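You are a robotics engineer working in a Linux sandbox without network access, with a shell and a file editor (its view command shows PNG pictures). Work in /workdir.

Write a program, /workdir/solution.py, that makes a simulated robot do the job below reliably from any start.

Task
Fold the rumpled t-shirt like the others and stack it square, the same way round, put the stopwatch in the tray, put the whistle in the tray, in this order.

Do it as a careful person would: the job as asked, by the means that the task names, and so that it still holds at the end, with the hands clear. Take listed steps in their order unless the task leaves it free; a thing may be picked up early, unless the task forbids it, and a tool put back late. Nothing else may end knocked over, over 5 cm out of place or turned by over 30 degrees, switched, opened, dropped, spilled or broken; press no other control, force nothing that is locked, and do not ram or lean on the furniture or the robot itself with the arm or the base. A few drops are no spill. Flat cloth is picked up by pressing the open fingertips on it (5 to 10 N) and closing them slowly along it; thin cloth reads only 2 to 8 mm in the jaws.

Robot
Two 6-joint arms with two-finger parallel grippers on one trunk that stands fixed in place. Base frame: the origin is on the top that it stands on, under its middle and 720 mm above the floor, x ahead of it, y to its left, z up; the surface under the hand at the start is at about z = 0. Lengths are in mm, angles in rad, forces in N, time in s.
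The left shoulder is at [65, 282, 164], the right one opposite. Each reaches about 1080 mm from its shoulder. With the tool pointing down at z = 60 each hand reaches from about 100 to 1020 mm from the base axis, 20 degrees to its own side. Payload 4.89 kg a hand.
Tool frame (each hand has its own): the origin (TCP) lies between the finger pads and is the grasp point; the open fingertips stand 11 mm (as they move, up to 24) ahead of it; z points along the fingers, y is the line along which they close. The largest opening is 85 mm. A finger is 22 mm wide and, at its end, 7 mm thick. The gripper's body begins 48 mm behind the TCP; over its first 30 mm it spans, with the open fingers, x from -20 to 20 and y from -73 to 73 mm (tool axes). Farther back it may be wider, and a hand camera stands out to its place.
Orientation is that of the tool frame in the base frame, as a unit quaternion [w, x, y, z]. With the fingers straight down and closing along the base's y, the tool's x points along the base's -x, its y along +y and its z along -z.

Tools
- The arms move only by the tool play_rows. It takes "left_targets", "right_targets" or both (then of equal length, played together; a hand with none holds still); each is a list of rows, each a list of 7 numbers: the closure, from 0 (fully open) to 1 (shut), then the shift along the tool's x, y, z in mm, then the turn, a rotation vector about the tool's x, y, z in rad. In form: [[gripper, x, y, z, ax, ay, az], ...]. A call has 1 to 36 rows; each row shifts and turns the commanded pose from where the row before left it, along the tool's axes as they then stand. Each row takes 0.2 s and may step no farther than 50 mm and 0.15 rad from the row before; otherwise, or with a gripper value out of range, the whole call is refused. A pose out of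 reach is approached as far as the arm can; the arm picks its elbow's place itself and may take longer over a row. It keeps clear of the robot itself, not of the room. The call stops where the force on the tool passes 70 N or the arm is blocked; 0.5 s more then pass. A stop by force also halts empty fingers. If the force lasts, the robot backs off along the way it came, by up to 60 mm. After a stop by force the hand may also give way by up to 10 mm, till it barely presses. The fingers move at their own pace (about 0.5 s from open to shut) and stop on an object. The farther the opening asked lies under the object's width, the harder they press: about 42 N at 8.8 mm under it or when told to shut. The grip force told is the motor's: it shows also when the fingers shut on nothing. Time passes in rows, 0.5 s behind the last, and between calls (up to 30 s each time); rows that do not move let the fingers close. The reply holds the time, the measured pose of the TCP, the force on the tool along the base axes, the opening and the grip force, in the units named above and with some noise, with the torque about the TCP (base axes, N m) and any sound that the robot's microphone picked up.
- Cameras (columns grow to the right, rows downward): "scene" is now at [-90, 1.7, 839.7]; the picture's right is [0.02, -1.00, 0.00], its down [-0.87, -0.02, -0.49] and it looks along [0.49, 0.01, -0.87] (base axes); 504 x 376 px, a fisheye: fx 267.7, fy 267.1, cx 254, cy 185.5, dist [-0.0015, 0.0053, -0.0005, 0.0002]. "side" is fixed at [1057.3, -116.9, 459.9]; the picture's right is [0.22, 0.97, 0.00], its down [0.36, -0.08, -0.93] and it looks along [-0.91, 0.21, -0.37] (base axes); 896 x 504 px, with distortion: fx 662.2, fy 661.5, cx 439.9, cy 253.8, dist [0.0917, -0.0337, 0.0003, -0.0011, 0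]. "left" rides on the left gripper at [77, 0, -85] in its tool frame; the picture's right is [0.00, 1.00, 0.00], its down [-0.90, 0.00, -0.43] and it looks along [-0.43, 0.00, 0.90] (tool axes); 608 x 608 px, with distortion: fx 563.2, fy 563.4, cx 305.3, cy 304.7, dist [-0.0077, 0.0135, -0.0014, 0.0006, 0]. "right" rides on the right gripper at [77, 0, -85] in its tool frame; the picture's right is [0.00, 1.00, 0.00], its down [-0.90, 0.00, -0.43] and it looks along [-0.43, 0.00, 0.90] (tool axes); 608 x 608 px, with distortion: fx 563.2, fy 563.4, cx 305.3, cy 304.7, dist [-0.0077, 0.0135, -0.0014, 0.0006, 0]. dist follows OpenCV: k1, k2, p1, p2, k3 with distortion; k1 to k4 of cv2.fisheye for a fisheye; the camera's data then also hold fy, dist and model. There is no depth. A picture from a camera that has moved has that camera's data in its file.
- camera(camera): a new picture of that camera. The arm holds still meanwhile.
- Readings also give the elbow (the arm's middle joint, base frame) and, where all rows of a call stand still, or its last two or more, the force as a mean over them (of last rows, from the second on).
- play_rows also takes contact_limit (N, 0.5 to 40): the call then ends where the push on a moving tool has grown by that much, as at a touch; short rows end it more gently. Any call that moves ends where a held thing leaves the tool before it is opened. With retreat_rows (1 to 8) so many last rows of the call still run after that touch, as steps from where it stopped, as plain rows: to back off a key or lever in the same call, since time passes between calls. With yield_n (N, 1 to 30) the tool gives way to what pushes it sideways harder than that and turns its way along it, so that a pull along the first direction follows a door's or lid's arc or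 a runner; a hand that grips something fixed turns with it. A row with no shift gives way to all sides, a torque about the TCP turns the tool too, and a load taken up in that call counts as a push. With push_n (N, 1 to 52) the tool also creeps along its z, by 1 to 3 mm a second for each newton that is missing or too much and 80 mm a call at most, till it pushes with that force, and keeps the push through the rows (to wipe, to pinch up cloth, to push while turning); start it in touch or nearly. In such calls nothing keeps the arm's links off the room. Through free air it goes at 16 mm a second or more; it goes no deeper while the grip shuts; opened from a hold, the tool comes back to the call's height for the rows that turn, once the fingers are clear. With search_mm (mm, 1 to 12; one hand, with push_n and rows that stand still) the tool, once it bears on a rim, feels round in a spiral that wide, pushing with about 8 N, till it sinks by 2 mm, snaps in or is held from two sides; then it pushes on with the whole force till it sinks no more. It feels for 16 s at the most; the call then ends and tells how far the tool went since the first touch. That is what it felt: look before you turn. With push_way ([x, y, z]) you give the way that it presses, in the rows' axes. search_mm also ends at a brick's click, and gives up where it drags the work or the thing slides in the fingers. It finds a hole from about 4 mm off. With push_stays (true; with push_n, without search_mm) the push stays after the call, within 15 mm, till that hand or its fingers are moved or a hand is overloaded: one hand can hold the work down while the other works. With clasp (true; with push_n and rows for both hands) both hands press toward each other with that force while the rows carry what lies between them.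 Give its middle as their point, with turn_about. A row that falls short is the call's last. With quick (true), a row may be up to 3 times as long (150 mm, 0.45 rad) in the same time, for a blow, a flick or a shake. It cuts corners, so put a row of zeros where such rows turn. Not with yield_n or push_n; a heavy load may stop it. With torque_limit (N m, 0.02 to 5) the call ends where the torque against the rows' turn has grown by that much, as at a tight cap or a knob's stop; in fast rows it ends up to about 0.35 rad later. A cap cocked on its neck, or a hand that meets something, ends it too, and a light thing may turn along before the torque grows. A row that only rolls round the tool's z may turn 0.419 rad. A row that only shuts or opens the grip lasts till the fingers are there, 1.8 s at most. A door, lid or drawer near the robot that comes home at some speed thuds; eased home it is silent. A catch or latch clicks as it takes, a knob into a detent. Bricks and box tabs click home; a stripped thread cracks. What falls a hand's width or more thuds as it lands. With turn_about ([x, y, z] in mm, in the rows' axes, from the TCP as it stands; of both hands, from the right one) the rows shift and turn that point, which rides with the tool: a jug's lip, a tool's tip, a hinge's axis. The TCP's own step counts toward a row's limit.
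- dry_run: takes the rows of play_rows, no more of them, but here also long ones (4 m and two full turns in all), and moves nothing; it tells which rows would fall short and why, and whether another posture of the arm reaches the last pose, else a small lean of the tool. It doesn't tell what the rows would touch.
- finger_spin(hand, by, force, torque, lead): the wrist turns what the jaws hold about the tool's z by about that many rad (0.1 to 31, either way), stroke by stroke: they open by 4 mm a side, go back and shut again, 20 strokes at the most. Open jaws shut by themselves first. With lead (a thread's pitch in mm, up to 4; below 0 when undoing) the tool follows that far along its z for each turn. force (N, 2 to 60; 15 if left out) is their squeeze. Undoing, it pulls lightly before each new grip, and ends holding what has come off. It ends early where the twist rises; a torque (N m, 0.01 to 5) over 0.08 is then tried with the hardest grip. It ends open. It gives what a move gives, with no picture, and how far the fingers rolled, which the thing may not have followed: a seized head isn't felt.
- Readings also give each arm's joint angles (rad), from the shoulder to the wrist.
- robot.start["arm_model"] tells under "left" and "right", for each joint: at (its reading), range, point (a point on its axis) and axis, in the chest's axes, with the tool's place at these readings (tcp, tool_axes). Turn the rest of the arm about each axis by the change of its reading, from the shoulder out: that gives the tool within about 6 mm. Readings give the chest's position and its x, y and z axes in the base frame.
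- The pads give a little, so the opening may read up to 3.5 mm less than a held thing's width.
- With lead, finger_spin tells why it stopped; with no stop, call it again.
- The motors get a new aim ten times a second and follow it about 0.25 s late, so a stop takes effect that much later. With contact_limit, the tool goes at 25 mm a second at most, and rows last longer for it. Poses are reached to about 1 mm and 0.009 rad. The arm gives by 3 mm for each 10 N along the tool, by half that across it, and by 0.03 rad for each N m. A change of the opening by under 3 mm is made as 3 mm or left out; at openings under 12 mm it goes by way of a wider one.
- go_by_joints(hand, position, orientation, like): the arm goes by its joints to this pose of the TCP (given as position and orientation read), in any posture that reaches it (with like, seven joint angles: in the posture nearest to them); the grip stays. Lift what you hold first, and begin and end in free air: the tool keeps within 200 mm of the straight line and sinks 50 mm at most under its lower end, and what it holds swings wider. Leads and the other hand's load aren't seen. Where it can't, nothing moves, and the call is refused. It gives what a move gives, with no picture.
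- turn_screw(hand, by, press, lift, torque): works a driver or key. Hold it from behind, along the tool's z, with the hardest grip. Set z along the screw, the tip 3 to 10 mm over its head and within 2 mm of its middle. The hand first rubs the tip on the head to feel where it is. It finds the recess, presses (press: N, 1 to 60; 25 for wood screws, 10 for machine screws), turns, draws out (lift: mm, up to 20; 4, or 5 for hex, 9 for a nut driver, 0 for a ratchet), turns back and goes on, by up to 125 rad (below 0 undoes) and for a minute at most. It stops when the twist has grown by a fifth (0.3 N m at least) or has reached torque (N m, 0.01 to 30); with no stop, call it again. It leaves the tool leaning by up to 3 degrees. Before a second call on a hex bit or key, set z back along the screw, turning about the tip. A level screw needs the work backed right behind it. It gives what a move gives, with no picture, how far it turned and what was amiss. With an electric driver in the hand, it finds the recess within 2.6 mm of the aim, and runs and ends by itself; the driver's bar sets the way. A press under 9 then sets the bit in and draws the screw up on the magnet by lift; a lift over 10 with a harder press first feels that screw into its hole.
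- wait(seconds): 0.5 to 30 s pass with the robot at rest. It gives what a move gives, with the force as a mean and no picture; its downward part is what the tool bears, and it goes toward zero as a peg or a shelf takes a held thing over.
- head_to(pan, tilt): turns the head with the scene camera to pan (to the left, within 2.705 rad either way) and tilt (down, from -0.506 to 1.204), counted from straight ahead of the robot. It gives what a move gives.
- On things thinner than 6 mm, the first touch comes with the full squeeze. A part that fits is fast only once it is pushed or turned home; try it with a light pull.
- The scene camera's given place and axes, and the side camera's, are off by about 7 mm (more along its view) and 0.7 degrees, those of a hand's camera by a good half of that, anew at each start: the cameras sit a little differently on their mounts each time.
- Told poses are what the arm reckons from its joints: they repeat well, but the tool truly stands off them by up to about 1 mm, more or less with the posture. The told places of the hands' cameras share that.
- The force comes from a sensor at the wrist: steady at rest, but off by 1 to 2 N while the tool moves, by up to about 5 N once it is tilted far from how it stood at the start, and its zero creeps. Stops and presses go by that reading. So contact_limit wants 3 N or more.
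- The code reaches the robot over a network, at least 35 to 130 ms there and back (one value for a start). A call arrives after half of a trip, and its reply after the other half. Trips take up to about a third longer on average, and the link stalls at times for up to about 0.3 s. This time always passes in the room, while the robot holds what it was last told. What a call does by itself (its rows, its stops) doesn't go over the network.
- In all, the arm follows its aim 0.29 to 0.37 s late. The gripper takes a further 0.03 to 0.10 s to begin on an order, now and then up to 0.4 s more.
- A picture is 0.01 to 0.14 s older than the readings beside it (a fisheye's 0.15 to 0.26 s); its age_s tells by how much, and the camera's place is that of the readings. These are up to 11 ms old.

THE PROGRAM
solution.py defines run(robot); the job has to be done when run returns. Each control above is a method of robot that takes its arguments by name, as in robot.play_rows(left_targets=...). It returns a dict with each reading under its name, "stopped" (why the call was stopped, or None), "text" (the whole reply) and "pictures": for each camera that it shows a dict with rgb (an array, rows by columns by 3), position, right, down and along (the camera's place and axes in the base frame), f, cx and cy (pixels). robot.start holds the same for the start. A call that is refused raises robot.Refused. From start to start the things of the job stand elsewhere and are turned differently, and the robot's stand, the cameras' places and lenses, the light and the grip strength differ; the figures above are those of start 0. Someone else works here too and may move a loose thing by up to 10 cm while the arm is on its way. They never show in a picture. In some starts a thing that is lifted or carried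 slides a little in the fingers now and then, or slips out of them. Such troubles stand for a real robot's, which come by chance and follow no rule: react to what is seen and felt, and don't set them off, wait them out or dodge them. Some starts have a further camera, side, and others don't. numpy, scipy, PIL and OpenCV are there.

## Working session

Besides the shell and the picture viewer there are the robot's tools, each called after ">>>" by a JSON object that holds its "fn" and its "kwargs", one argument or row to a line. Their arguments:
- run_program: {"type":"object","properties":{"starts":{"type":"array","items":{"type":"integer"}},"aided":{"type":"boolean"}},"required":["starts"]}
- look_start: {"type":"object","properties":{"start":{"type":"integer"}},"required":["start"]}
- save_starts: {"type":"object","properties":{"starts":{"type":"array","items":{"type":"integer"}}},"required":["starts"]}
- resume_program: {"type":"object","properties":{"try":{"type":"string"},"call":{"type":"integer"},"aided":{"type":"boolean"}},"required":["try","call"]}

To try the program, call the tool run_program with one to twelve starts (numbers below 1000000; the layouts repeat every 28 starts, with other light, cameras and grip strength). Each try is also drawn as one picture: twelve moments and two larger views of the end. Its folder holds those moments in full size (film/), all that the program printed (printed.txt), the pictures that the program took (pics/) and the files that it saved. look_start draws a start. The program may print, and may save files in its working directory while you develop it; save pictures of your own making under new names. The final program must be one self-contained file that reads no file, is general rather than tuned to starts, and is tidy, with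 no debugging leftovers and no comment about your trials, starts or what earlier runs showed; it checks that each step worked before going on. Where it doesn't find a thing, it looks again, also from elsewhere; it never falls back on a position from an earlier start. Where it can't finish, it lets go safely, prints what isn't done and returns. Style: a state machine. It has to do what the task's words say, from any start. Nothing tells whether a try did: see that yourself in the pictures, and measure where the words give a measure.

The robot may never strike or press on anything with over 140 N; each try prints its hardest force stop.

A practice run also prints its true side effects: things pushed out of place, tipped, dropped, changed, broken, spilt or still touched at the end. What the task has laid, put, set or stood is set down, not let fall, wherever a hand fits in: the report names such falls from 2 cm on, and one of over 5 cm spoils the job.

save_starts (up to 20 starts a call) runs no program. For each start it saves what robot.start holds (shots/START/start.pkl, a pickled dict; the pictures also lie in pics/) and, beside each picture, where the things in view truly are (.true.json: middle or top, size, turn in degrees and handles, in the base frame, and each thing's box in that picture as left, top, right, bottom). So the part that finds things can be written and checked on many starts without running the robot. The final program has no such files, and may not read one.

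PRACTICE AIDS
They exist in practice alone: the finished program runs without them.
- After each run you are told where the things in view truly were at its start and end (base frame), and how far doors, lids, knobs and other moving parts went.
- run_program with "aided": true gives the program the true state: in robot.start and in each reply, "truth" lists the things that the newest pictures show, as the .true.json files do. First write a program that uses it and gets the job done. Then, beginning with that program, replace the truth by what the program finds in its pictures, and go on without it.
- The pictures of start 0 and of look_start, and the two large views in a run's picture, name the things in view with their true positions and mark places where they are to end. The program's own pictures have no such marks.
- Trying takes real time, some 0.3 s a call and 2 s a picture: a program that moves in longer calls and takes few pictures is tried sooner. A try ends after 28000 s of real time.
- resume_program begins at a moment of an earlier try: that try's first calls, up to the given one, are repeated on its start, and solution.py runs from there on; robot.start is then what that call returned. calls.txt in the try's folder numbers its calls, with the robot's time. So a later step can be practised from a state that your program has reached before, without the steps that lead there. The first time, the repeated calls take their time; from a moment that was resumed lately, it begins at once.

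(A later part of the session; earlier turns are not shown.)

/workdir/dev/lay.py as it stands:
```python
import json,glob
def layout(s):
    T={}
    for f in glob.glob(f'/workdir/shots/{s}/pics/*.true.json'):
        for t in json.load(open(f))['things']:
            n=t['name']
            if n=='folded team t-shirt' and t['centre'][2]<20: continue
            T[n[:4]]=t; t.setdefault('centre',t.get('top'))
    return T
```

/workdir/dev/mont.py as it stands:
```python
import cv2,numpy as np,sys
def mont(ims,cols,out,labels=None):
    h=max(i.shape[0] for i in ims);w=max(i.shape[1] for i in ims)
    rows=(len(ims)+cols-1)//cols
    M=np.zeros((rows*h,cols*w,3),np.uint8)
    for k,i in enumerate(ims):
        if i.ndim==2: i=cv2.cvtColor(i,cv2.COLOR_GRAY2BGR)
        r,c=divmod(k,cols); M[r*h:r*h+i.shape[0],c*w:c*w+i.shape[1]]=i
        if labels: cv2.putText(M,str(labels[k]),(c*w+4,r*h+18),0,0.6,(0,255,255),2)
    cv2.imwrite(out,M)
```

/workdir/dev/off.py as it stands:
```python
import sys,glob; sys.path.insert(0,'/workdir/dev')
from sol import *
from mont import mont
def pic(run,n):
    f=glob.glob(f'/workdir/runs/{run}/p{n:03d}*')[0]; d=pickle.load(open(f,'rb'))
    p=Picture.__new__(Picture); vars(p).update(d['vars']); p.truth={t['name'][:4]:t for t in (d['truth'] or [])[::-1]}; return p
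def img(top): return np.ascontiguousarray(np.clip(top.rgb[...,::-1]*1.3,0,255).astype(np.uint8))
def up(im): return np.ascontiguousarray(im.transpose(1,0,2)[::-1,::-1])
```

View /workdir/v/a.png

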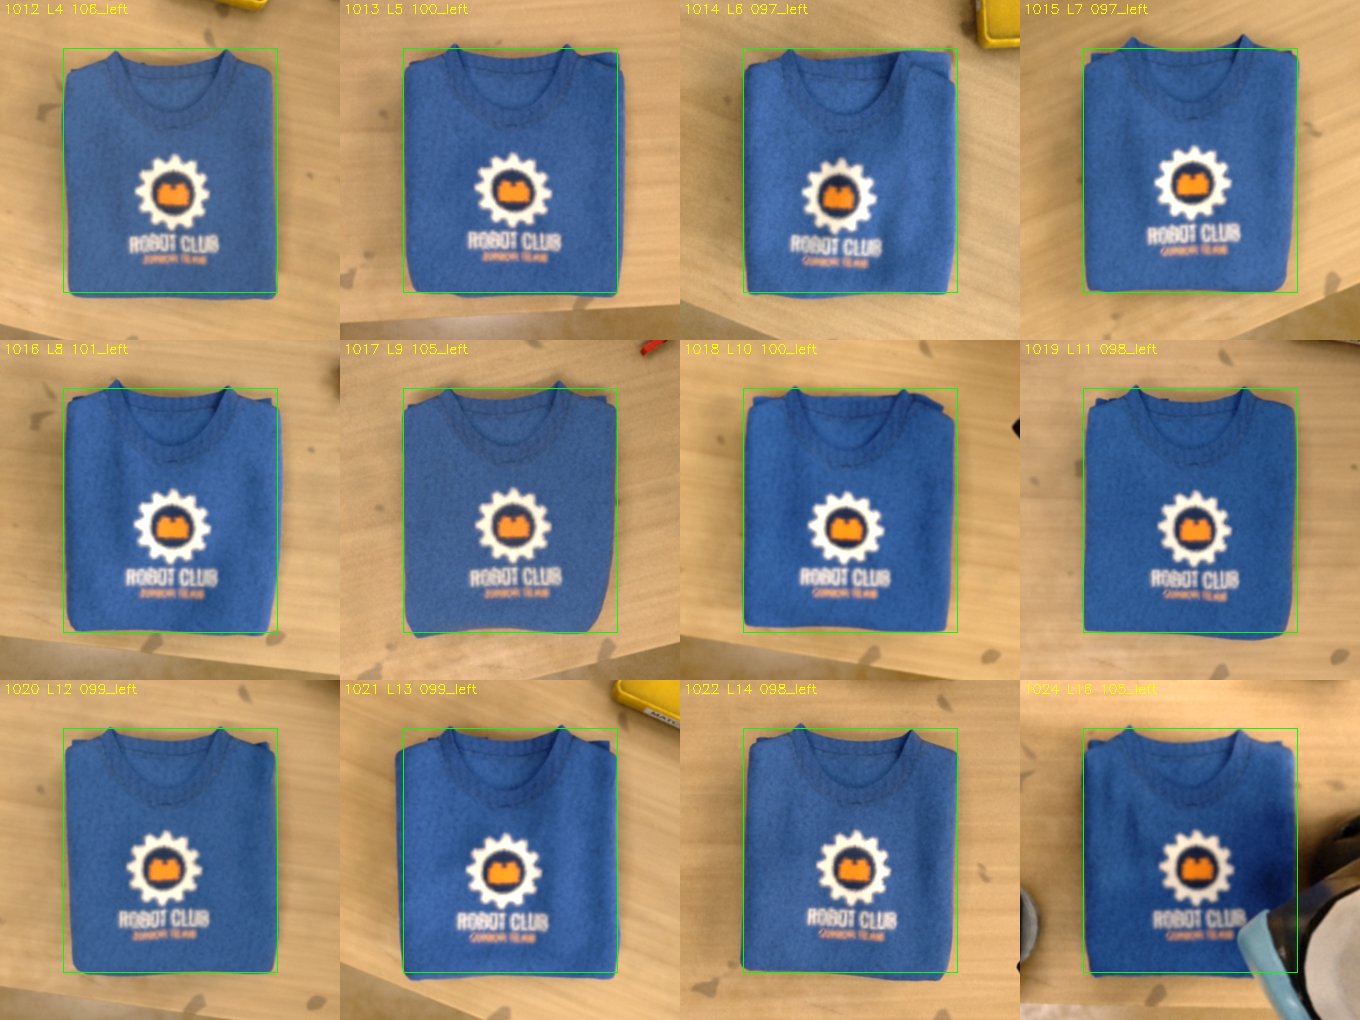

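View /workdir/runs/049_start1024/film.png

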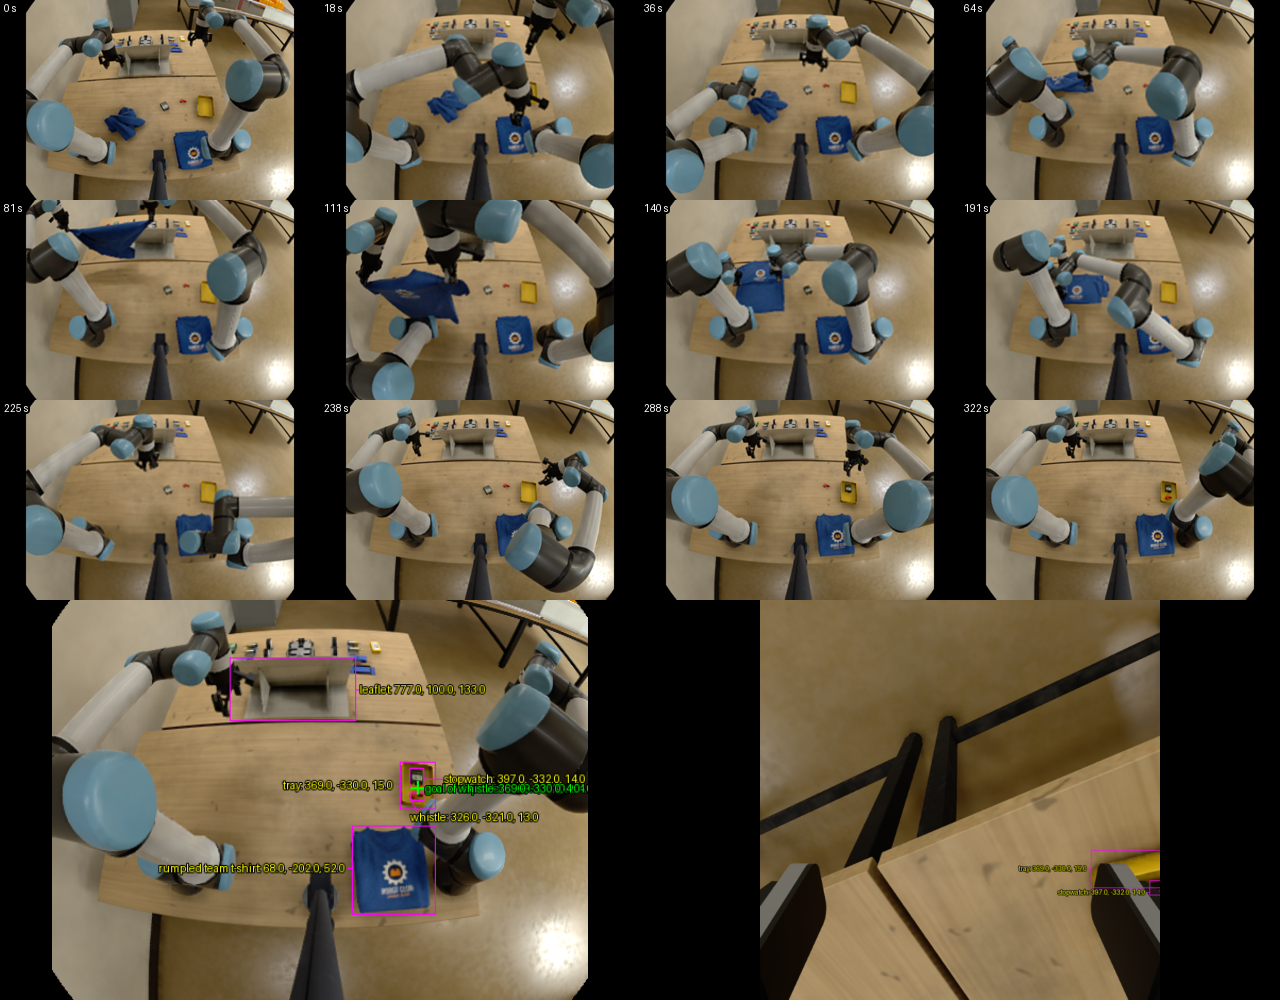

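```bash
cd /workdir && sed -n 88,135p runs/049_start1024/calls.txt | cut -c1-220; ls runs/049_start1024/pics | grep png | tail -28 | tr '\n' ' '; cat dev/seq.py
```

```text
88 241.6 s play_rows
89 241.7 s camera
90 247.5 s play_rows
91 247.7 s camera
92 249.2 s play_rows
93 249.3 s camera
94 250.7 s play_rows
95 252.6 s play_rows
96 254.6 s play_rows
97 257.0 s play_rows
98 257.1 s camera
99 259.9 s play_rows
100 260.0 s camera
101 261.7 s play_rows
102 261.8 s camera
103 268.2 s play_rows
104 268.4 s camera
105 269.9 s play_rows
106 270.0 s camera
107 271.3 s play_rows
108 273.3 s play_rows
109 275.6 s play_rows
110 279.3 s play_rows
111 279.4 s camera
112 282.4 s play_rows
113 284.7 s play_rows
114 287.0 s play_rows
115 287.2 s camera
116 287.8 s camera
117 290.2 s play_rows
118 290.3 s camera
119 301.9 s play_rows
120 302.1 s camera
121 303.6 s play_rows
122 303.7 s camera
123 305.1 s play_rows
124 307.1 s play_rows
125 308.8 s play_rows
126 311.4 s play_rows
127 311.5 s camera
128 314.5 s play_rows
129 316.8 s play_rows
130 319.1 s play_rows
131 319.2 s camera
132 322.2 s play_rows
020_right.png 031_right.png 051_left.png 066_left.png 078_left.png 081_left.png 083_left.png 105_left.png 106_scene.png 108_scene.png 110_right.png 111_scene.png 113_left.png 115_left.png 117_left.png 123_right.png 125_left.png 127_left.png 130_right.png 132_right.png 137_right.png 142_right.png 143_scene.png 145_right.png 147_right.png 150_right.png 155_right.png 159_right.png """seq.py RUN start [n0 n1]: hand pictures of a final-build run as top views"""
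import sys; sys.path.insert(0,'/workdir/dev')
from judge import *
d,=runs(*sys.argv[1:3]); ims=[]
a,b=map(int,sys.argv[3:5]) if len(sys.argv)>3 else (0,999)
for f in hands(d):
    n=int(os.path.basename(f)[:3])
    if not a<=n<=b: continue
    c,h=hit(f,7); top=TopView(c-330,c+330,2.0,7).add(load(f)); im=np.ascontiguousarray(img(top).transpose(1,0,2)[::-1,::-1])
    cv2.putText(im,os.path.basename(f)[:-4]+f' {c.round()}',(3,13),0,0.45,(0,255,255),1); ims.append(im)
mont(ims,4,'/workdir/v/a.png')
```

```bash
cd /workdir && python3 dev/seq.py 049 1024 113 132
```

```text
(no output)
```

View /workdir/v/a.png

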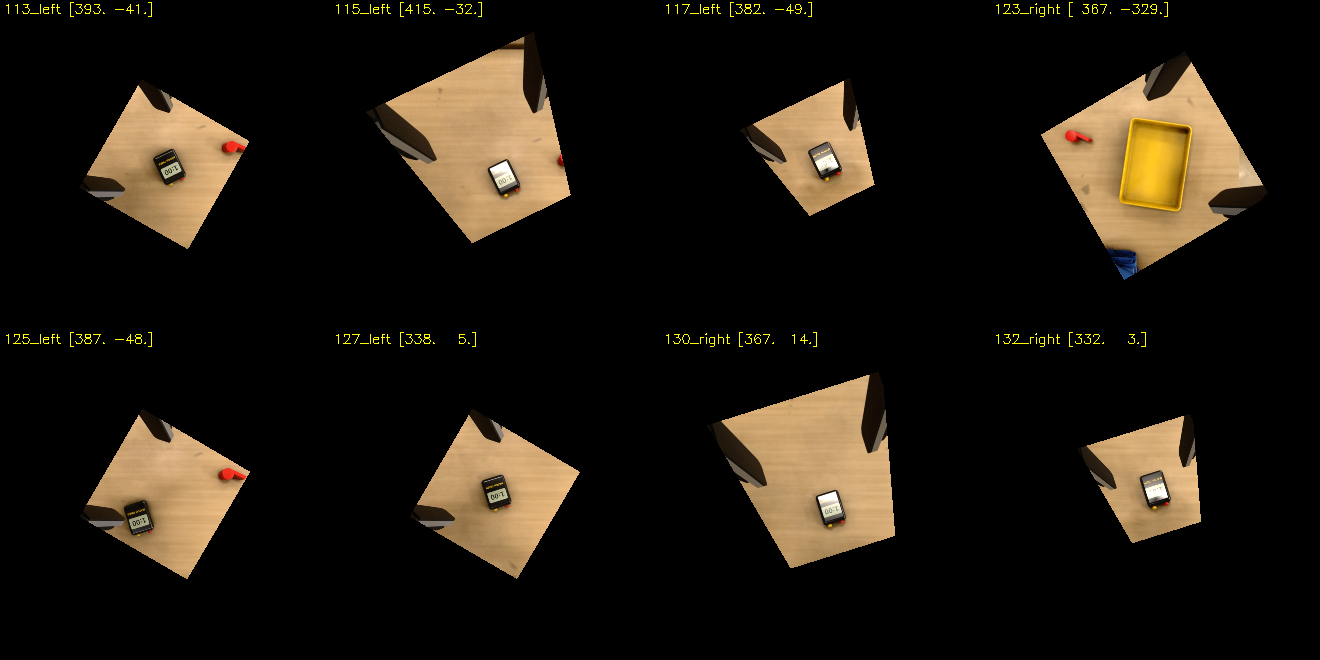

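>>> {"fn": "run_program", "kwargs": {
  "starts": [1023,1025,1026,1027,1028,1029,1030,1031,1032,1033,1034,1038]
}}

```text
start 1023: the program ran to its end; ended at 265 s after 122 calls; force stops 0; side effects: none; picture: runs/050_start1023/film.png
truly, at the start (base frame, mm): rumpled team t-shirt middle [339.0, -237.0, 26.0], its own corners (two of the hem, then the upper outer ends) [[398.0, -231.0, 6.0], [359.0, -268.0, 2.0], [339.0, -202.0, 1.0], [297.0, -377.0, 7.0]], the middle of its top edge [289.0, -262.0, 2.0], 21% lying open; stopwatch middle [334.0, 416.0, 10.0], turned 129.0 degrees; match tray top [225.0, 230.0, 4.0], turned -16.0 degrees; whistle middle [360.0, 294.0, 9.0], turned -81.0 degrees; folded team t-shirt middle [491.0, 104.0, 31.0], turned 91.0 degrees; folded team t-shirt middle [482.0, 100.0, 10.0], turned 88.0 degrees
truly, at the end (base frame, mm): rumpled team t-shirt middle [500.0, 105.0, 53.0], its own corners (two of the hem, then the upper outer ends) [[386.0, 61.0, 43.0], [400.0, 111.0, 43.0], [474.0, 71.0, 42.0], [482.0, 140.0, 57.0]], the middle of its top edge [376.0, 104.0, 49.0], 28% lying open; stopwatch middle [250.0, 225.0, 14.0], turned 74.0 degrees; match tray top [225.0, 230.0, 4.0], turned -16.0 degrees; whistle middle [185.0, 246.0, 13.0], turned -111.0 degrees; folded team t-shirt middle [491.0, 104.0, 31.0], turned 91.0 degrees; folded team t-shirt middle [482.0, 100.0, 10.0], turned 88.0 degrees; tray middle [225.0, 230.0, 15.0], turned -16.0 degrees

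start 1025: the program ran to its end; ended at 272 s after 117 calls; force stops 0; side effects: none; picture: runs/050_start1025/film.png
truly, at the start (base frame, mm): rumpled team t-shirt middle [432.0, -275.0, 26.0], its own corners (two of the hem, then the upper outer ends) [[492.0, -272.0, 6.0], [451.0, -307.0, 2.0], [435.0, -240.0, 1.0], [383.0, -412.0, 7.0]], the middle of its top edge [381.0, -297.0, 2.0], 20% lying open; stopwatch middle [245.0, -32.0, 10.0], turned -50.0 degrees; match tray top [211.0, 249.0, 4.0], turned -159.0 degrees; whistle middle [385.0, 265.0, 9.0], turned -175.0 degrees; folded team t-shirt middle [488.0, 81.0, 31.0], turned 98.0 degrees; folded team t-shirt middle [477.0, 70.0, 10.0], turned 95.0 degrees
truly, at the end (base frame, mm): rumpled team t-shirt middle [496.0, 82.0, 52.0], its own corners (two of the hem, then the upper outer ends) [[393.0, 48.0, 43.0], [383.0, 91.0, 43.0], [478.0, 54.0, 50.0], [482.0, 117.0, 42.0]], the middle of its top edge [375.0, 57.0, 47.0], 29% lying open; stopwatch middle [239.0, 259.0, 14.0], turned 111.0 degrees; match tray top [211.0, 249.0, 4.0], turned -159.0 degrees; whistle middle [172.0, 232.0, 13.0], turned 107.0 degrees; folded team t-shirt middle [488.0, 81.0, 31.0], turned 98.0 degrees; folded team t-shirt middle [477.0, 70.0, 10.0], turned 95.0 degrees; tray middle [211.0, 249.0, 15.0], turned -159.0 degrees

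start 1026: the program ran to its end; ended at 249 s after 120 calls; force stops 0; side effects: none; picture: runs/050_start1026/film.png
truly, at the start (base frame, mm): rumpled team t-shirt middle [391.0, -221.0, 26.0], its own corners (two of the hem, then the upper outer ends) [[439.0, -187.0, 6.0], [424.0, -238.0, 2.0], [374.0, -191.0, 1.0], [425.0, -363.0, 7.0]], the middle of its top edge [360.0, -267.0, 2.0], 20% lying open; stopwatch middle [106.0, -5.0, 10.0], turned -117.0 degrees; match tray top [193.0, 209.0, 4.0], turned -67.0 degrees; whistle middle [319.0, 437.0, 9.0], turned -57.0 degrees
truly, at the end (base frame, mm): rumpled team t-shirt middle [518.0, 202.0, 53.0], its own corners (two of the hem, then the upper outer ends) [[414.0, 141.0, 43.0], [403.0, 233.0, 48.0], [510.0, 166.0, 55.0], [490.0, 233.0, 42.0]], the middle of its top edge [399.0, 174.0, 45.0], 29% lying open; stopwatch middle [205.0, 179.0, 14.0], turned -158.0 degrees; match tray top [193.0, 209.0, 4.0], turned -67.0 degrees; whistle middle [167.0, 236.0, 13.0], turned -136.0 degrees; folded team t-shirt middle [512.0, 204.0, 31.0], turned 102.0 degrees; folded team t-shirt middle [501.0, 192.0, 10.0], turned 99.0 degrees; tray middle [193.0, 209.0, 15.0], turned -67.0 degrees

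start 1027: the program ran to its end; ended at 249 s after 112 calls; force stops 0; side effects: none; picture: runs/050_start1027/film.png
truly, at the start (base frame, mm): rumpled team t-shirt middle [290.0, -205.0, 26.0], its own corners (two of the hem, then the upper outer ends) [[331.0, -163.0, 6.0], [325.0, -216.0, 2.0], [268.0, -178.0, 1.0], [347.0, -340.0, 7.0]], the middle of its top edge [267.0, -256.0, 2.0], 20% lying open; stopwatch middle [300.0, 15.0, 10.0], turned -154.0 degrees; match tray top [246.0, 290.0, 4.0], turned 88.0 degrees; whistle middle [298.0, 425.0, 9.0], turned -4.0 degrees
truly, at the end (base frame, mm): rumpled team t-shirt middle [527.0, 245.0, 52.0], its own corners (two of the hem, then the upper outer ends) [[409.0, 211.0, 43.0], [419.0, 265.0, 43.0], [505.0, 207.0, 42.0], [506.0, 264.0, 52.0]], the middle of its top edge [404.0, 245.0, 47.0], 28% lying open; stopwatch middle [243.0, 257.0, 14.0], turned 178.0 degrees; match tray top [246.0, 290.0, 4.0], turned 88.0 degrees; whistle middle [239.0, 324.0, 13.0], turned -51.0 degrees; folded team t-shirt middle [518.0, 241.0, 31.0], turned 89.0 degrees; folded team t-shirt middle [509.0, 239.0, 10.0], turned 87.0 degrees; tray middle [246.0, 290.0, 15.0], turned 88.0 degrees

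start 1028: the program ran to its end; ended at 280 s after 132 calls; force stops 0; side effects: none; picture: runs/050_start1028/film.png
truly, at the start (base frame, mm): rumpled team t-shirt middle [380.0, -98.0, 26.0], its own corners (two of the hem, then the upper outer ends) [[436.0, -76.0, 6.0], [409.0, -123.0, 2.0], [372.0, -64.0, 1.0], [378.0, -244.0, 7.0]], the middle of its top edge [339.0, -135.0, 2.0], 20% lying open; stopwatch middle [214.0, 32.0, 10.0], turned 102.0 degrees; match tray top [216.0, 324.0, 4.0], turned 70.0 degrees; whistle middle [337.0, 527.0, 9.0], turned -118.0 degrees; folded team t-shirt middle [511.0, 256.0, 31.0], turned 99.0 degrees; folded team t-shirt middle [500.0, 245.0, 10.0], turned 96.0 degrees
truly, at the end (base frame, mm): rumpled team t-shirt middle [518.0, 259.0, 54.0], its own corners (two of the hem, then the upper outer ends) [[409.0, 217.0, 46.0], [401.0, 268.0, 43.0], [504.0, 221.0, 43.0], [499.0, 266.0, 50.0]], the middle of its top edge [400.0, 244.0, 50.0], 27% lying open; stopwatch middle [206.0, 295.0, 14.0], turned 69.0 degrees; match tray top [216.0, 324.0, 4.0], turned 70.0 degrees; whistle middle [217.0, 358.0, 13.0], turned 152.0 degrees; folded team t-shirt middle [511.0, 256.0, 31.0], turned 99.0 degrees; folded team t-shirt middle [500.0, 245.0, 10.0], turned 96.0 degrees; tray middle [216.0, 324.0, 15.0], turned 70.0 degrees

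start 1029: the program ran to its end; ended at 257 s after 118 calls; force stops 0; side effects: none; picture: runs/050_start1029/film.png
truly, at the start (base frame, mm): rumpled team t-shirt middle [399.0, -196.0, 26.0], its own corners (two of the hem, then the upper outer ends) [[453.0, -171.0, 6.0], [429.0, -219.0, 2.0], [388.0, -163.0, 1.0], [407.0, -342.0, 7.0]], the middle of its top edge [361.0, -236.0, 2.0], 20% lying open; stopwatch middle [119.0, 62.0, 10.0], turned 70.0 degrees; match tray top [208.0, 227.0, 4.0], turned 4.0 degrees; whistle middle [340.0, 378.0, 9.0], turned -169.0 degrees; folded team t-shirt middle [499.0, 71.0, 31.0], turned 99.0 degrees; folded team t-shirt middle [488.0, 59.0, 10.0], turned 96.0 degrees
truly, at the end (base frame, mm): rumpled team t-shirt middle [499.0, 73.0, 53.0], its own corners (two of the hem, then the upper outer ends) [[384.0, 31.0, 43.0], [388.0, 82.0, 43.0], [483.0, 39.0, 53.0], [471.0, 109.0, 42.0]], the middle of its top edge [383.0, 47.0, 53.0], 28% lying open; stopwatch middle [236.0, 229.0, 14.0], turned 94.0 degrees; match tray top [208.0, 227.0, 4.0], turned 4.0 degrees; whistle middle [167.0, 222.0, 13.0], turned 90.0 degrees; folded team t-shirt middle [499.0, 71.0, 31.0], turned 99.0 degrees; folded team t-shirt middle [488.0, 59.0, 10.0], turned 96.0 degrees; tray middle [208.0, 227.0, 15.0], turned 4.0 degrees

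start 1030: the program ran to its end; ended at 262 s after 117 calls; force stops 0; side effects: none; picture: runs/050_start1030/film.png
truly, at the start (base frame, mm): rumpled team t-shirt middle [440.0, -216.0, 26.0], its own corners (two of the hem, then the upper outer ends) [[481.0, -172.0, 6.0], [476.0, -226.0, 2.0], [418.0, -189.0, 1.0], [502.0, -348.0, 7.0]], the middle of its top edge [420.0, -267.0, 2.0], 20% lying open; stopwatch middle [220.0, 366.0, 10.0], turned -115.0 degrees; match tray top [233.0, 213.0, 4.0], turned -177.0 degrees; whistle middle [355.0, 433.0, 9.0], turned 41.0 degrees; folded team t-shirt middle [511.0, 162.0, 31.0], turned 83.0 degrees; folded team t-shirt middle [502.0, 166.0, 10.0], turned 81.0 degrees
truly, at the end (base frame, mm): rumpled team t-shirt middle [523.0, 158.0, 52.0], its own corners (two of the hem, then the upper outer ends) [[403.0, 129.0, 43.0], [421.0, 176.0, 43.0], [496.0, 129.0, 42.0], [521.0, 158.0, 60.0]], the middle of its top edge [399.0, 177.0, 46.0], 29% lying open; stopwatch middle [205.0, 212.0, 14.0], turned -87.0 degrees; match tray top [233.0, 213.0, 4.0], turned -177.0 degrees; whistle middle [279.0, 217.0, 13.0], turned 71.0 degrees; folded team t-shirt middle [511.0, 162.0, 31.0], turned 83.0 degrees; folded team t-shirt middle [502.0, 166.0, 10.0], turned 81.0 degrees; tray middle [233.0, 213.0, 15.0], turned -177.0 degrees

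start 1031: the program ran to its end; ended at 263 s after 113 calls; force stops 0; side effects: none; picture: runs/050_start1031/film.png
truly, at the start (base frame, mm): rumpled team t-shirt middle [384.0, -223.0, 26.0], its own corners (two of the hem, then the upper outer ends) [[444.0, -215.0, 6.0], [406.0, -253.0, 2.0], [384.0, -188.0, 1.0], [348.0, -365.0, 7.0]], the middle of its top edge [336.0, -250.0, 2.0], 20% lying open; stopwatch middle [239.0, 52.0, 10.0], turned -110.0 degrees; match tray top [214.0, 295.0, 4.0], turned -121.0 degrees; whistle middle [417.0, 308.0, 9.0], turned 25.0 degrees; folded team t-shirt middle [497.0, 53.0, 31.0], turned 109.0 degrees; folded team t-shirt middle [488.0, 41.0, 10.0], turned 107.0 degrees
truly, at the end (base frame, mm): rumpled team t-shirt middle [502.0, 55.0, 53.0], its own corners (two of the hem, then the upper outer ends) [[396.0, -10.0, 43.0], [387.0, 43.0, 43.0], [501.0, 17.0, 51.0], [470.0, 84.0, 42.0]], the middle of its top edge [388.0, 11.0, 57.0], 29% lying open; stopwatch middle [229.0, 319.0, 14.0], turned -31.0 degrees; match tray top [214.0, 295.0, 4.0], turned -121.0 degrees; whistle middle [202.0, 257.0, 13.0], turned 124.0 degrees; folded team t-shirt middle [497.0, 53.0, 31.0], turned 109.0 degrees; folded team t-shirt middle [488.0, 41.0, 10.0], turned 107.0 degrees; tray middle [214.0, 295.0, 15.0], turned -121.0 degrees

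start 1032: the program ran to its end; ended at 260 s after 117 calls; force stops 0; side effects: none; picture: runs/050_start1032/film.png
truly, at the start (base frame, mm): rumpled team t-shirt middle [366.0, -316.0, 26.0], its own corners (two of the hem, then the upper outer ends) [[418.0, -287.0, 6.0], [396.0, -337.0, 2.0], [353.0, -283.0, 1.0], [381.0, -461.0, 7.0]], the middle of its top edge [329.0, -357.0, 2.0], 20% lying open; stopwatch middle [118.0, 60.0, 10.0], turned -130.0 degrees; match tray top [227.0, 273.0, 4.0], turned -87.0 degrees; whistle middle [420.0, 301.0, 9.0], turned 107.0 degrees; folded team t-shirt middle [480.0, 95.0, 31.0], turned 100.0 degrees; folded team t-shirt middle [468.0, 82.0, 10.0], turned 97.0 degrees
truly, at the end (base frame, mm): rumpled team t-shirt middle [486.0, 97.0, 52.0], its own corners (two of the hem, then the upper outer ends) [[384.0, 57.0, 43.0], [369.0, 122.0, 43.0], [464.0, 60.0, 52.0], [469.0, 127.0, 43.0]], the middle of its top edge [366.0, 71.0, 46.0], 29% lying open; stopwatch middle [228.0, 246.0, 14.0], turned -177.0 degrees; match tray top [227.0, 273.0, 4.0], turned -87.0 degrees; whistle middle [226.0, 314.0, 13.0], turned 88.0 degrees; folded team t-shirt middle [480.0, 95.0, 31.0], turned 100.0 degrees; folded team t-shirt middle [468.0, 82.0, 10.0], turned 97.0 degrees; tray middle [227.0, 273.0, 15.0], turned -87.0 degrees

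start 1033: the program ran to its end; ended at 256 s after 114 calls; force stops 0; side effects: none; picture: runs/050_start1033/film.png
truly, at the start (base frame, mm): rumpled team t-shirt middle [334.0, -298.0, 26.0], its own corners (two of the hem, then the upper outer ends) [[390.0, -279.0, 6.0], [361.0, -324.0, 2.0], [326.0, -264.0, 1.0], [325.0, -443.0, 7.0]], the middle of its top edge [291.0, -333.0, 2.0], 20% lying open; stopwatch middle [188.0, 12.0, 10.0], turned 58.0 degrees; match tray top [206.0, 267.0, 4.0], turned -51.0 degrees; whistle middle [362.0, 400.0, 9.0], turned -130.0 degrees; folded team t-shirt middle [525.0, 163.0, 31.0], turned 93.0 degrees; folded team t-shirt middle [515.0, 157.0, 10.0], turned 90.0 degrees
truly, at the end (base frame, mm): rumpled team t-shirt middle [532.0, 169.0, 52.0], its own corners (two of the hem, then the upper outer ends) [[423.0, 144.0, 43.0], [407.0, 196.0, 43.0], [522.0, 140.0, 50.0], [514.0, 198.0, 52.0]], the middle of its top edge [414.0, 152.0, 51.0], 29% lying open; stopwatch middle [221.0, 246.0, 14.0], turned 39.0 degrees; match tray top [206.0, 267.0, 4.0], turned -51.0 degrees; whistle middle [173.0, 290.0, 13.0], turned -124.0 degrees; folded team t-shirt middle [525.0, 163.0, 31.0], turned 93.0 degrees; folded team t-shirt middle [515.0, 157.0, 10.0], turned 90.0 degrees; tray middle [206.0, 267.0, 15.0], turned -51.0 degrees

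start 1034: the program ran to its end; ended at 274 s after 116 calls; force stops 0; side effects: none; picture: runs/050_start1034/film.png
truly, at the start (base frame, mm): rumpled team t-shirt middle [308.0, -240.0, 26.0], its own corners (two of the hem, then the upper outer ends) [[366.0, -227.0, 6.0], [332.0, -269.0, 2.0], [304.0, -206.0, 1.0], [283.0, -384.0, 7.0]], the middle of its top edge [262.0, -271.0, 2.0], 20% lying open; stopwatch middle [206.0, -65.0, 10.0], turned 98.0 degrees; match tray top [209.0, 219.0, 4.0], turned 126.0 degrees; whistle middle [340.0, 362.0, 9.0], turned 105.0 degrees; folded team t-shirt middle [501.0, 176.0, 31.0], turned 85.0 degrees; folded team t-shirt middle [492.0, 178.0, 10.0], turned 82.0 degrees; tray middle [209.0, 219.0, 15.0], turned 126.0 degrees
truly, at the end (base frame, mm): rumpled team t-shirt middle [512.0, 177.0, 52.0], its own corners (two of the hem, then the upper outer ends) [[403.0, 159.0, 43.0], [396.0, 213.0, 43.0], [487.0, 150.0, 50.0], [499.0, 212.0, 42.0]], the middle of its top edge [390.0, 178.0, 49.0], 28% lying open; stopwatch middle [224.0, 198.0, 14.0], turned 36.0 degrees; match tray top [209.0, 219.0, 4.0], turned 126.0 degrees; whistle middle [180.0, 242.0, 13.0], turned 100.0 degrees; folded team t-shirt middle [501.0, 176.0, 31.0], turned 85.0 degrees; folded team t-shirt middle [492.0, 178.0, 10.0], turned 82.0 degrees; tray middle [209.0, 219.0, 15.0], turned 126.0 degrees

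start 1038: the program ran to its end; ended at 272 s after 120 calls; force stops 0; side effects: none; picture: runs/050_start1038/film.png
truly, at the start (base frame, mm): rumpled team t-shirt middle [207.0, 187.0, 26.0], its own corners (two of the hem, then the upper outer ends) [[160.0, 150.0, 6.0], [173.0, 202.0, 2.0], [225.0, 157.0, 1.0], [166.0, 327.0, 7.0]], the middle of its top edge [235.0, 234.0, 2.0], 20% lying open; stopwatch middle [253.0, -133.0, 10.0], turned -4.0 degrees; match tray top [304.0, -290.0, 4.0], turned -92.0 degrees; whistle middle [301.0, -439.0, 9.0], turned -87.0 degrees; leaflet middle [727.0, 50.0, 133.0], turned 90.0 degrees
truly, at the end (base frame, mm): rumpled team t-shirt middle [58.0, -194.0, 53.0], its own corners (two of the hem, then the upper outer ends) [[172.0, -145.0, 43.0], [164.0, -206.0, 43.0], [90.0, -157.0, 42.0], [75.0, -230.0, 56.0]], the middle of its top edge [181.0, -188.0, 45.0], 28% lying open; stopwatch middle [304.0, -259.0, 14.0], turned -2.0 degrees; match tray top [304.0, -290.0, 4.0], turned -92.0 degrees; whistle middle [299.0, -336.0, 13.0], turned -27.0 degrees; leaflet middle [727.0, 50.0, 133.0], turned 90.0 degrees
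```

```bash
cd /workdir && python3 dev/judge.py 050
```

```text
1023 L 15 min [-133. -107.] max [126. 108.] size [259. 215.] logo (array([16.,  7.]), 2) fill 0.93 crease 0.002 |  | t 265.4
1025 L 17 min [-129. -112.] max [129. 107.] size [258. 219.] logo (array([15., -4.]), 2) fill 0.93 crease 0.001 |  | t 272.4
1026 L 18 min [-129. -112.] max [122. 106.] size [251. 218.] logo (array([14., -7.]), 0) fill 0.93 crease 0.003 |  | t 249.0
1027 L 19 min [-131. -107.] max [127. 112.] size [258. 219.] logo (array([16.,  4.]), -1) fill 0.93 crease 0.005 |  | t 248.4
1028 L 20 min [-129. -104.] max [127. 107.] size [256. 211.] logo (array([18.,  7.]), 3) fill 0.92 crease 0.004 |  | t 280.1
1029 L 21 min [-133. -106.] max [119. 106.] size [252. 212.] logo (array([11., -6.]), -3) fill 0.91 crease 0.004 |  | t 257.2
1030 L 22 min [-129. -113.] max [127. 106.] size [256. 219.] logo (array([16.,  4.]), 2) fill 0.92 crease 0.002 |  | t 262.4
1031 L 23 min [-127. -104.] max [121. 105.] size [248. 209.] logo (array([16., -5.]), -1) fill 0.94 crease 0.007 |  | t 263.4
1032 L 24 min [-130. -109.] max [124. 110.] size [254. 220.] logo (array([15., -5.]), -1) fill 0.92 crease 0.0 |  | t 260.1
1033 L 25 min [-128. -105.] max [126. 114.] size [254. 219.] logo (array([15., -6.]), -1) fill 0.94 crease 0.012 |  | t 256.2
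1034 L 26 min [-124. -108.] max [126. 109.] size [250. 216.] logo (array([18., -3.]), 2) fill 0.93 crease 0.002 |  | t 273.8
1038 L 2 min [-128. -115.] max [125. 113.] size [253. 228.] logo (array([12., -6.]), 11) fill 0.85 crease 0.01 |  | t 271.5
```

View /workdir/v/a.png

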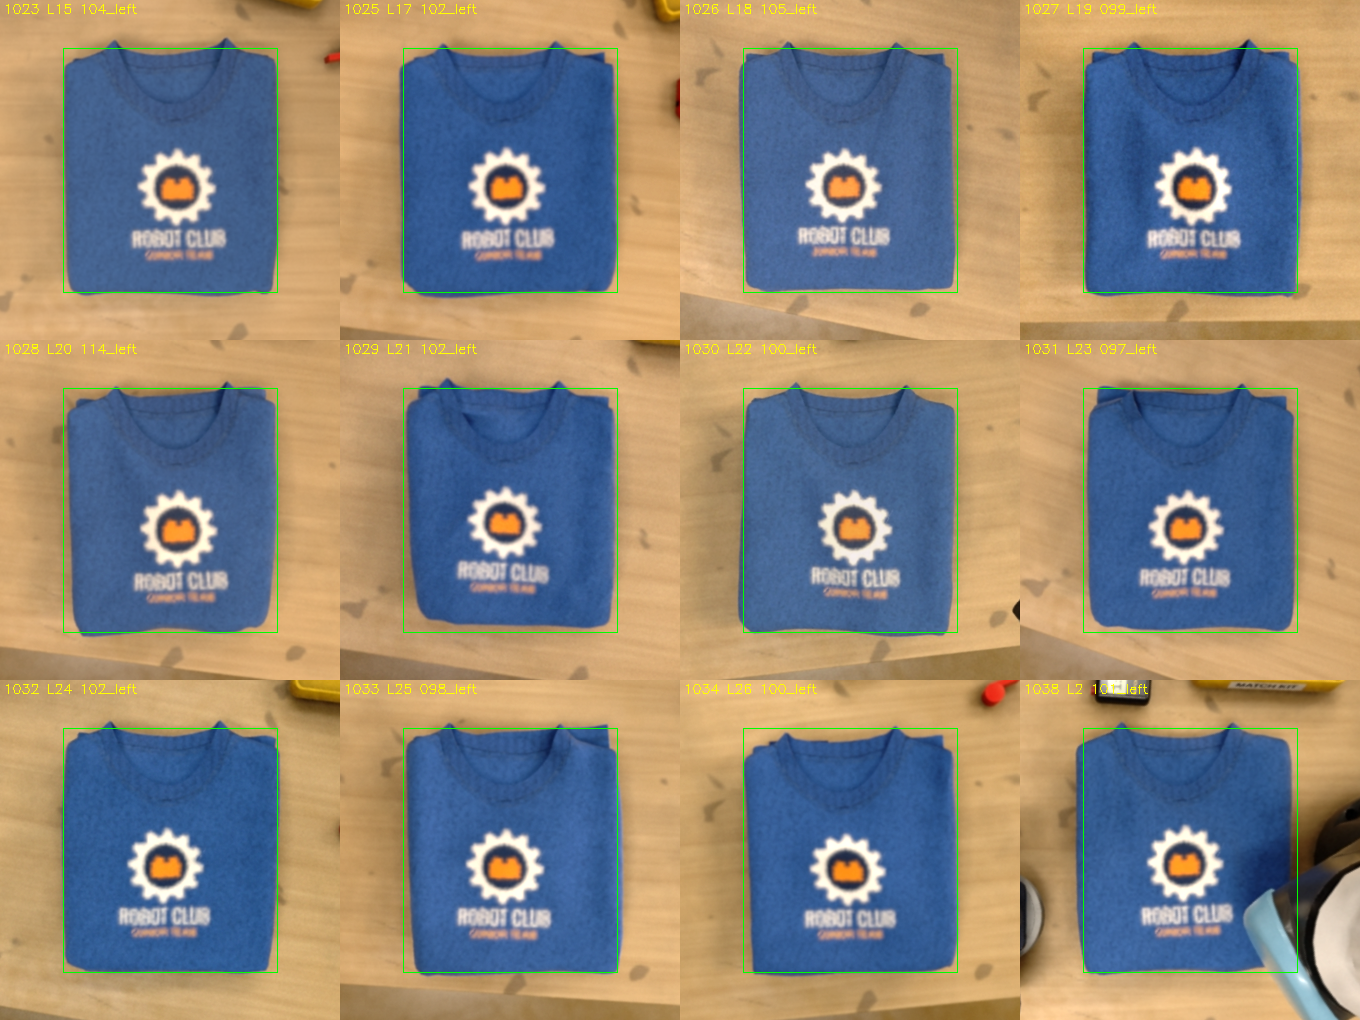

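```bash
cd /workdir && ls runs/050_start1031/film; python3 - <<'E'
import cv2,glob,numpy as np
ims=[]
for d in sorted(glob.glob('runs/050_*')):
    im=cv2.imread(d+'/film.png'); c=im[600:,640:].copy()
    c=cv2.resize(c,(448,280)); cv2.putText(c,d[-4:],(3,13),0,0.5,(0,255,255),1); ims.append(c)
cv2.imwrite('v/a.png',np.vstack([np.hstack(ims[i:i+3]) for i in range(0,12,3)]))
E
ls runs/048_start316 | head -50; cat dev/redo.py; cat dev/st.py
```

```text
00_0s.png
01_14s.png
02_35s.png
03_57s.png
04_77s.png
05_99s.png
06_124s.png
07_155s.png
08_184s.png
09_207s.png
10_227s.png
11_263s.png
calls.txt
d009_inspect.png
d013_inspect.png
d016_inspect.png
d018_inspect.png
d026_inspect.png
d030_inspect.png
d034_inspect.png
d037_inspect.png
d039_inspect.png
d043_inspect.png
d046_inspect.png
d048_inspect.png
film
film.png
log.txt
p001_calibrate_left.pkl
p002_calibrate_right.pkl
p003_calibrate_left.pkl
p004_calibrate_right.pkl
p005_survey_scene.pkl
p006_survey_left.pkl
p007_survey_scene.pkl
p008_survey_scene.pkl
p009_inspect_right.pkl
p010_hang_out_side.pkl
p011_hang_out_left.pkl
p012_hang_out_side.pkl
p013_inspect_right.pkl
p014_spread_side.pkl
p015_inspect_right.pkl
p016_inspect_right.pkl
p017_halve_side.pkl
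p018_inspect_right.pkl
p019_stack_left.pkl
p020_stack_side.pkl
p021_check_stack_left.pkl
p022_check_stack_side.pkl
p023_unstack_side.pkl
p024_unstack_left.pkl
p025_inspect_right.pkl
p026_inspect_right.pkl
p027_hang_out_side.pkl
p028_hang_out_left.pkl
p029_inspect_right.pkl
p030_inspect_right.pkl
p031_hang_out_side.pkl
p032_hang_out_left.pkl
p033_hang_out_side.pkl
p034_inspect_right.pkl
FORCE_UNSTACK=True
LIMIT=620
def run(robot):
    job=Job(robot); job.look_over=lambda:"done"; job.run()
"""st.py RUNPREFIX: final stacks, top view aligned on the pile + side crop"""
import sys,glob,re,os; sys.path.insert(0,'/workdir/dev')
from off import *
ims=[]
for d in sorted(sum([glob.glob(f'/workdir/runs/{r}*') for r in sys.argv[1].split(',')],[]),key=lambda x:(x[:17],int(x.split('start')[1]))):
    log=open(d+'/log.txt').read()
    m=re.findall(r'found pile \[(.*?), (.*?)\] (\S+)',log)
    if not m: continue
    x,y,a=map(float,m[-1]); fr=Placement(np.array([x,y]),a)
    for f in sorted(glob.glob(d+'/p*check_stack*pkl')):
        p=pic(os.path.basename(d),int(os.path.basename(f)[1:4]))
        if 'side' in f or 'scene' in f:
            if 'scene' in f or len(sys.argv)<3: continue
            px,_=p.project(at_height(rectangle(fr.origin,a,270,250),50)); c=(px.min(0)+px.max(0))/2; w=int(np.ptp(px[:,0]))
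            im=cv2.resize(cv2.getRectSubPix(np.ascontiguousarray(p.rgb[...,::-1]),(w,w),tuple(map(float,c))),(340,340))
        else:
            top=TopView((-170,-170),(170,170),1.0,0); top.grid=at_height(fr.world(top.grid[...,:2]),59); top.add(p)
            im=img(top); cv2.rectangle(im,(170-122,170-107),(170+122,170+107),(0,255,0)); im=np.ascontiguousarray(im.transpose(1,0,2))
        cv2.putText(im,os.path.basename(d),(3,13),0,0.45,(0,255,255),1); ims.append(im)
mont(ims,5 if len(sys.argv)<3 else 4,'/workdir/v/a.png')
```

View /workdir/v/a.png

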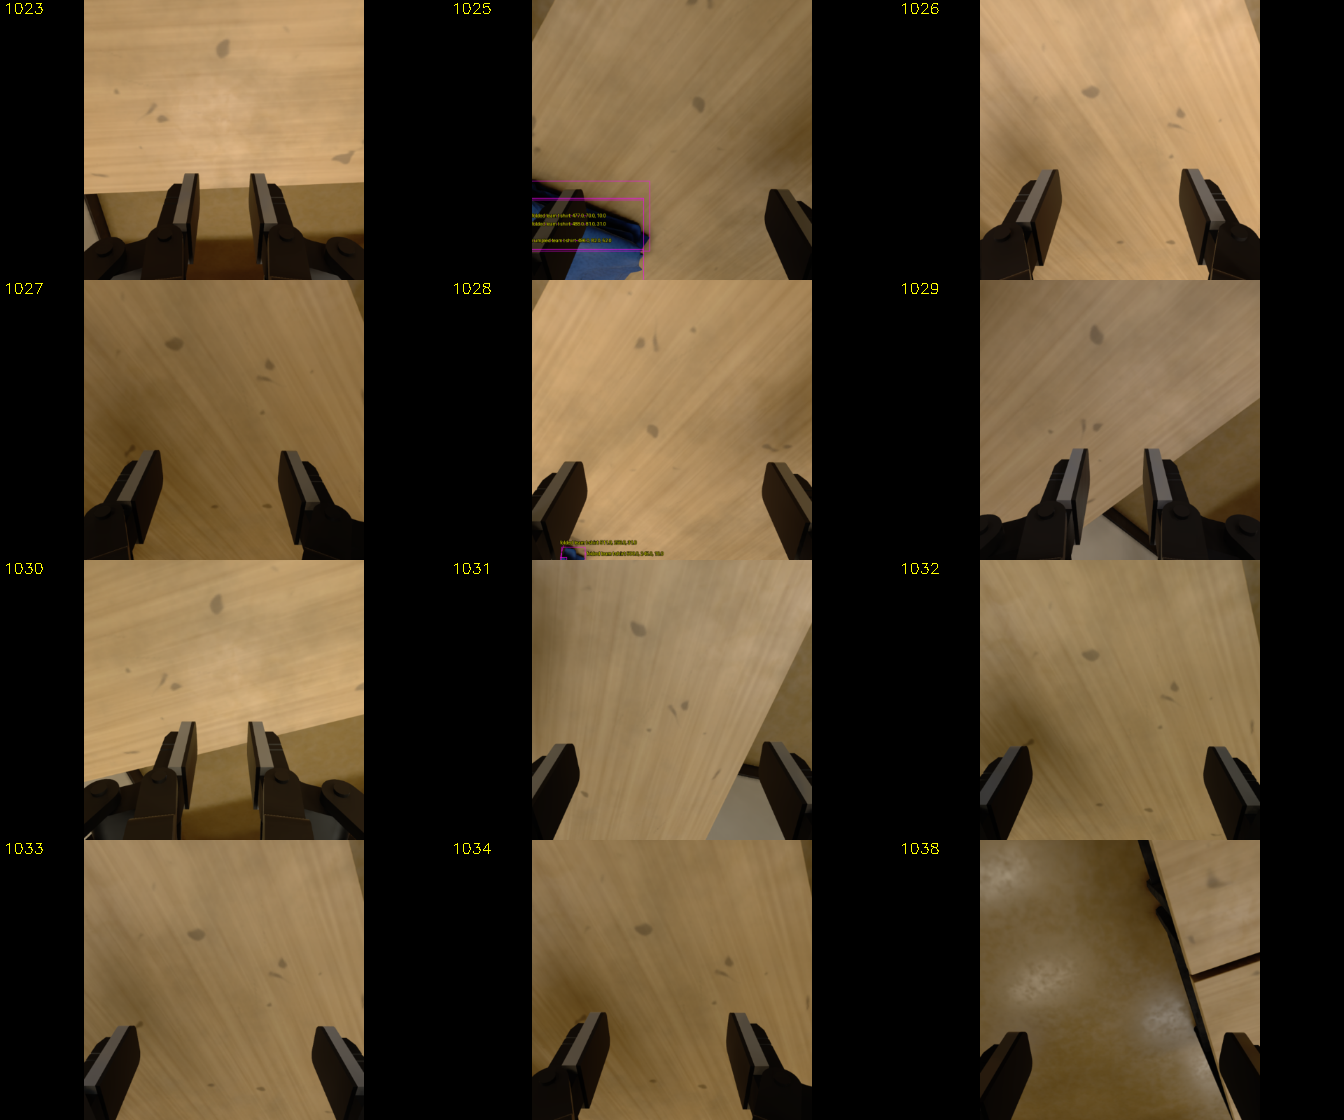

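```bash
cd /workdir && python3 dev/st.py 048 side && python3 -c "
import cv2; im=cv2.imread('v/a.png'); print(im.shape); cv2.imwrite('v/a.png',cv2.resize(im,None,fx=0.8,fy=0.8,interpolation=cv2.INTER_AREA))"; cat dev/off.py
```

```text
(2380, 1360, 3)
import sys,glob; sys.path.insert(0,'/workdir/dev')
from sol import *
from mont import mont
def pic(run,n):
    f=glob.glob(f'/workdir/runs/{run}/p{n:03d}*')[0]; d=pickle.load(open(f,'rb'))
    p=Picture.__new__(Picture); vars(p).update(d['vars']); p.truth={t['name'][:4]:t for t in (d['truth'] or [])[::-1]}; return p
def img(top): return np.ascontiguousarray(np.clip(top.rgb[...,::-1]*1.3,0,255).astype(np.uint8))
def up(im): return np.ascontiguousarray(im.transpose(1,0,2)[::-1,::-1])
```

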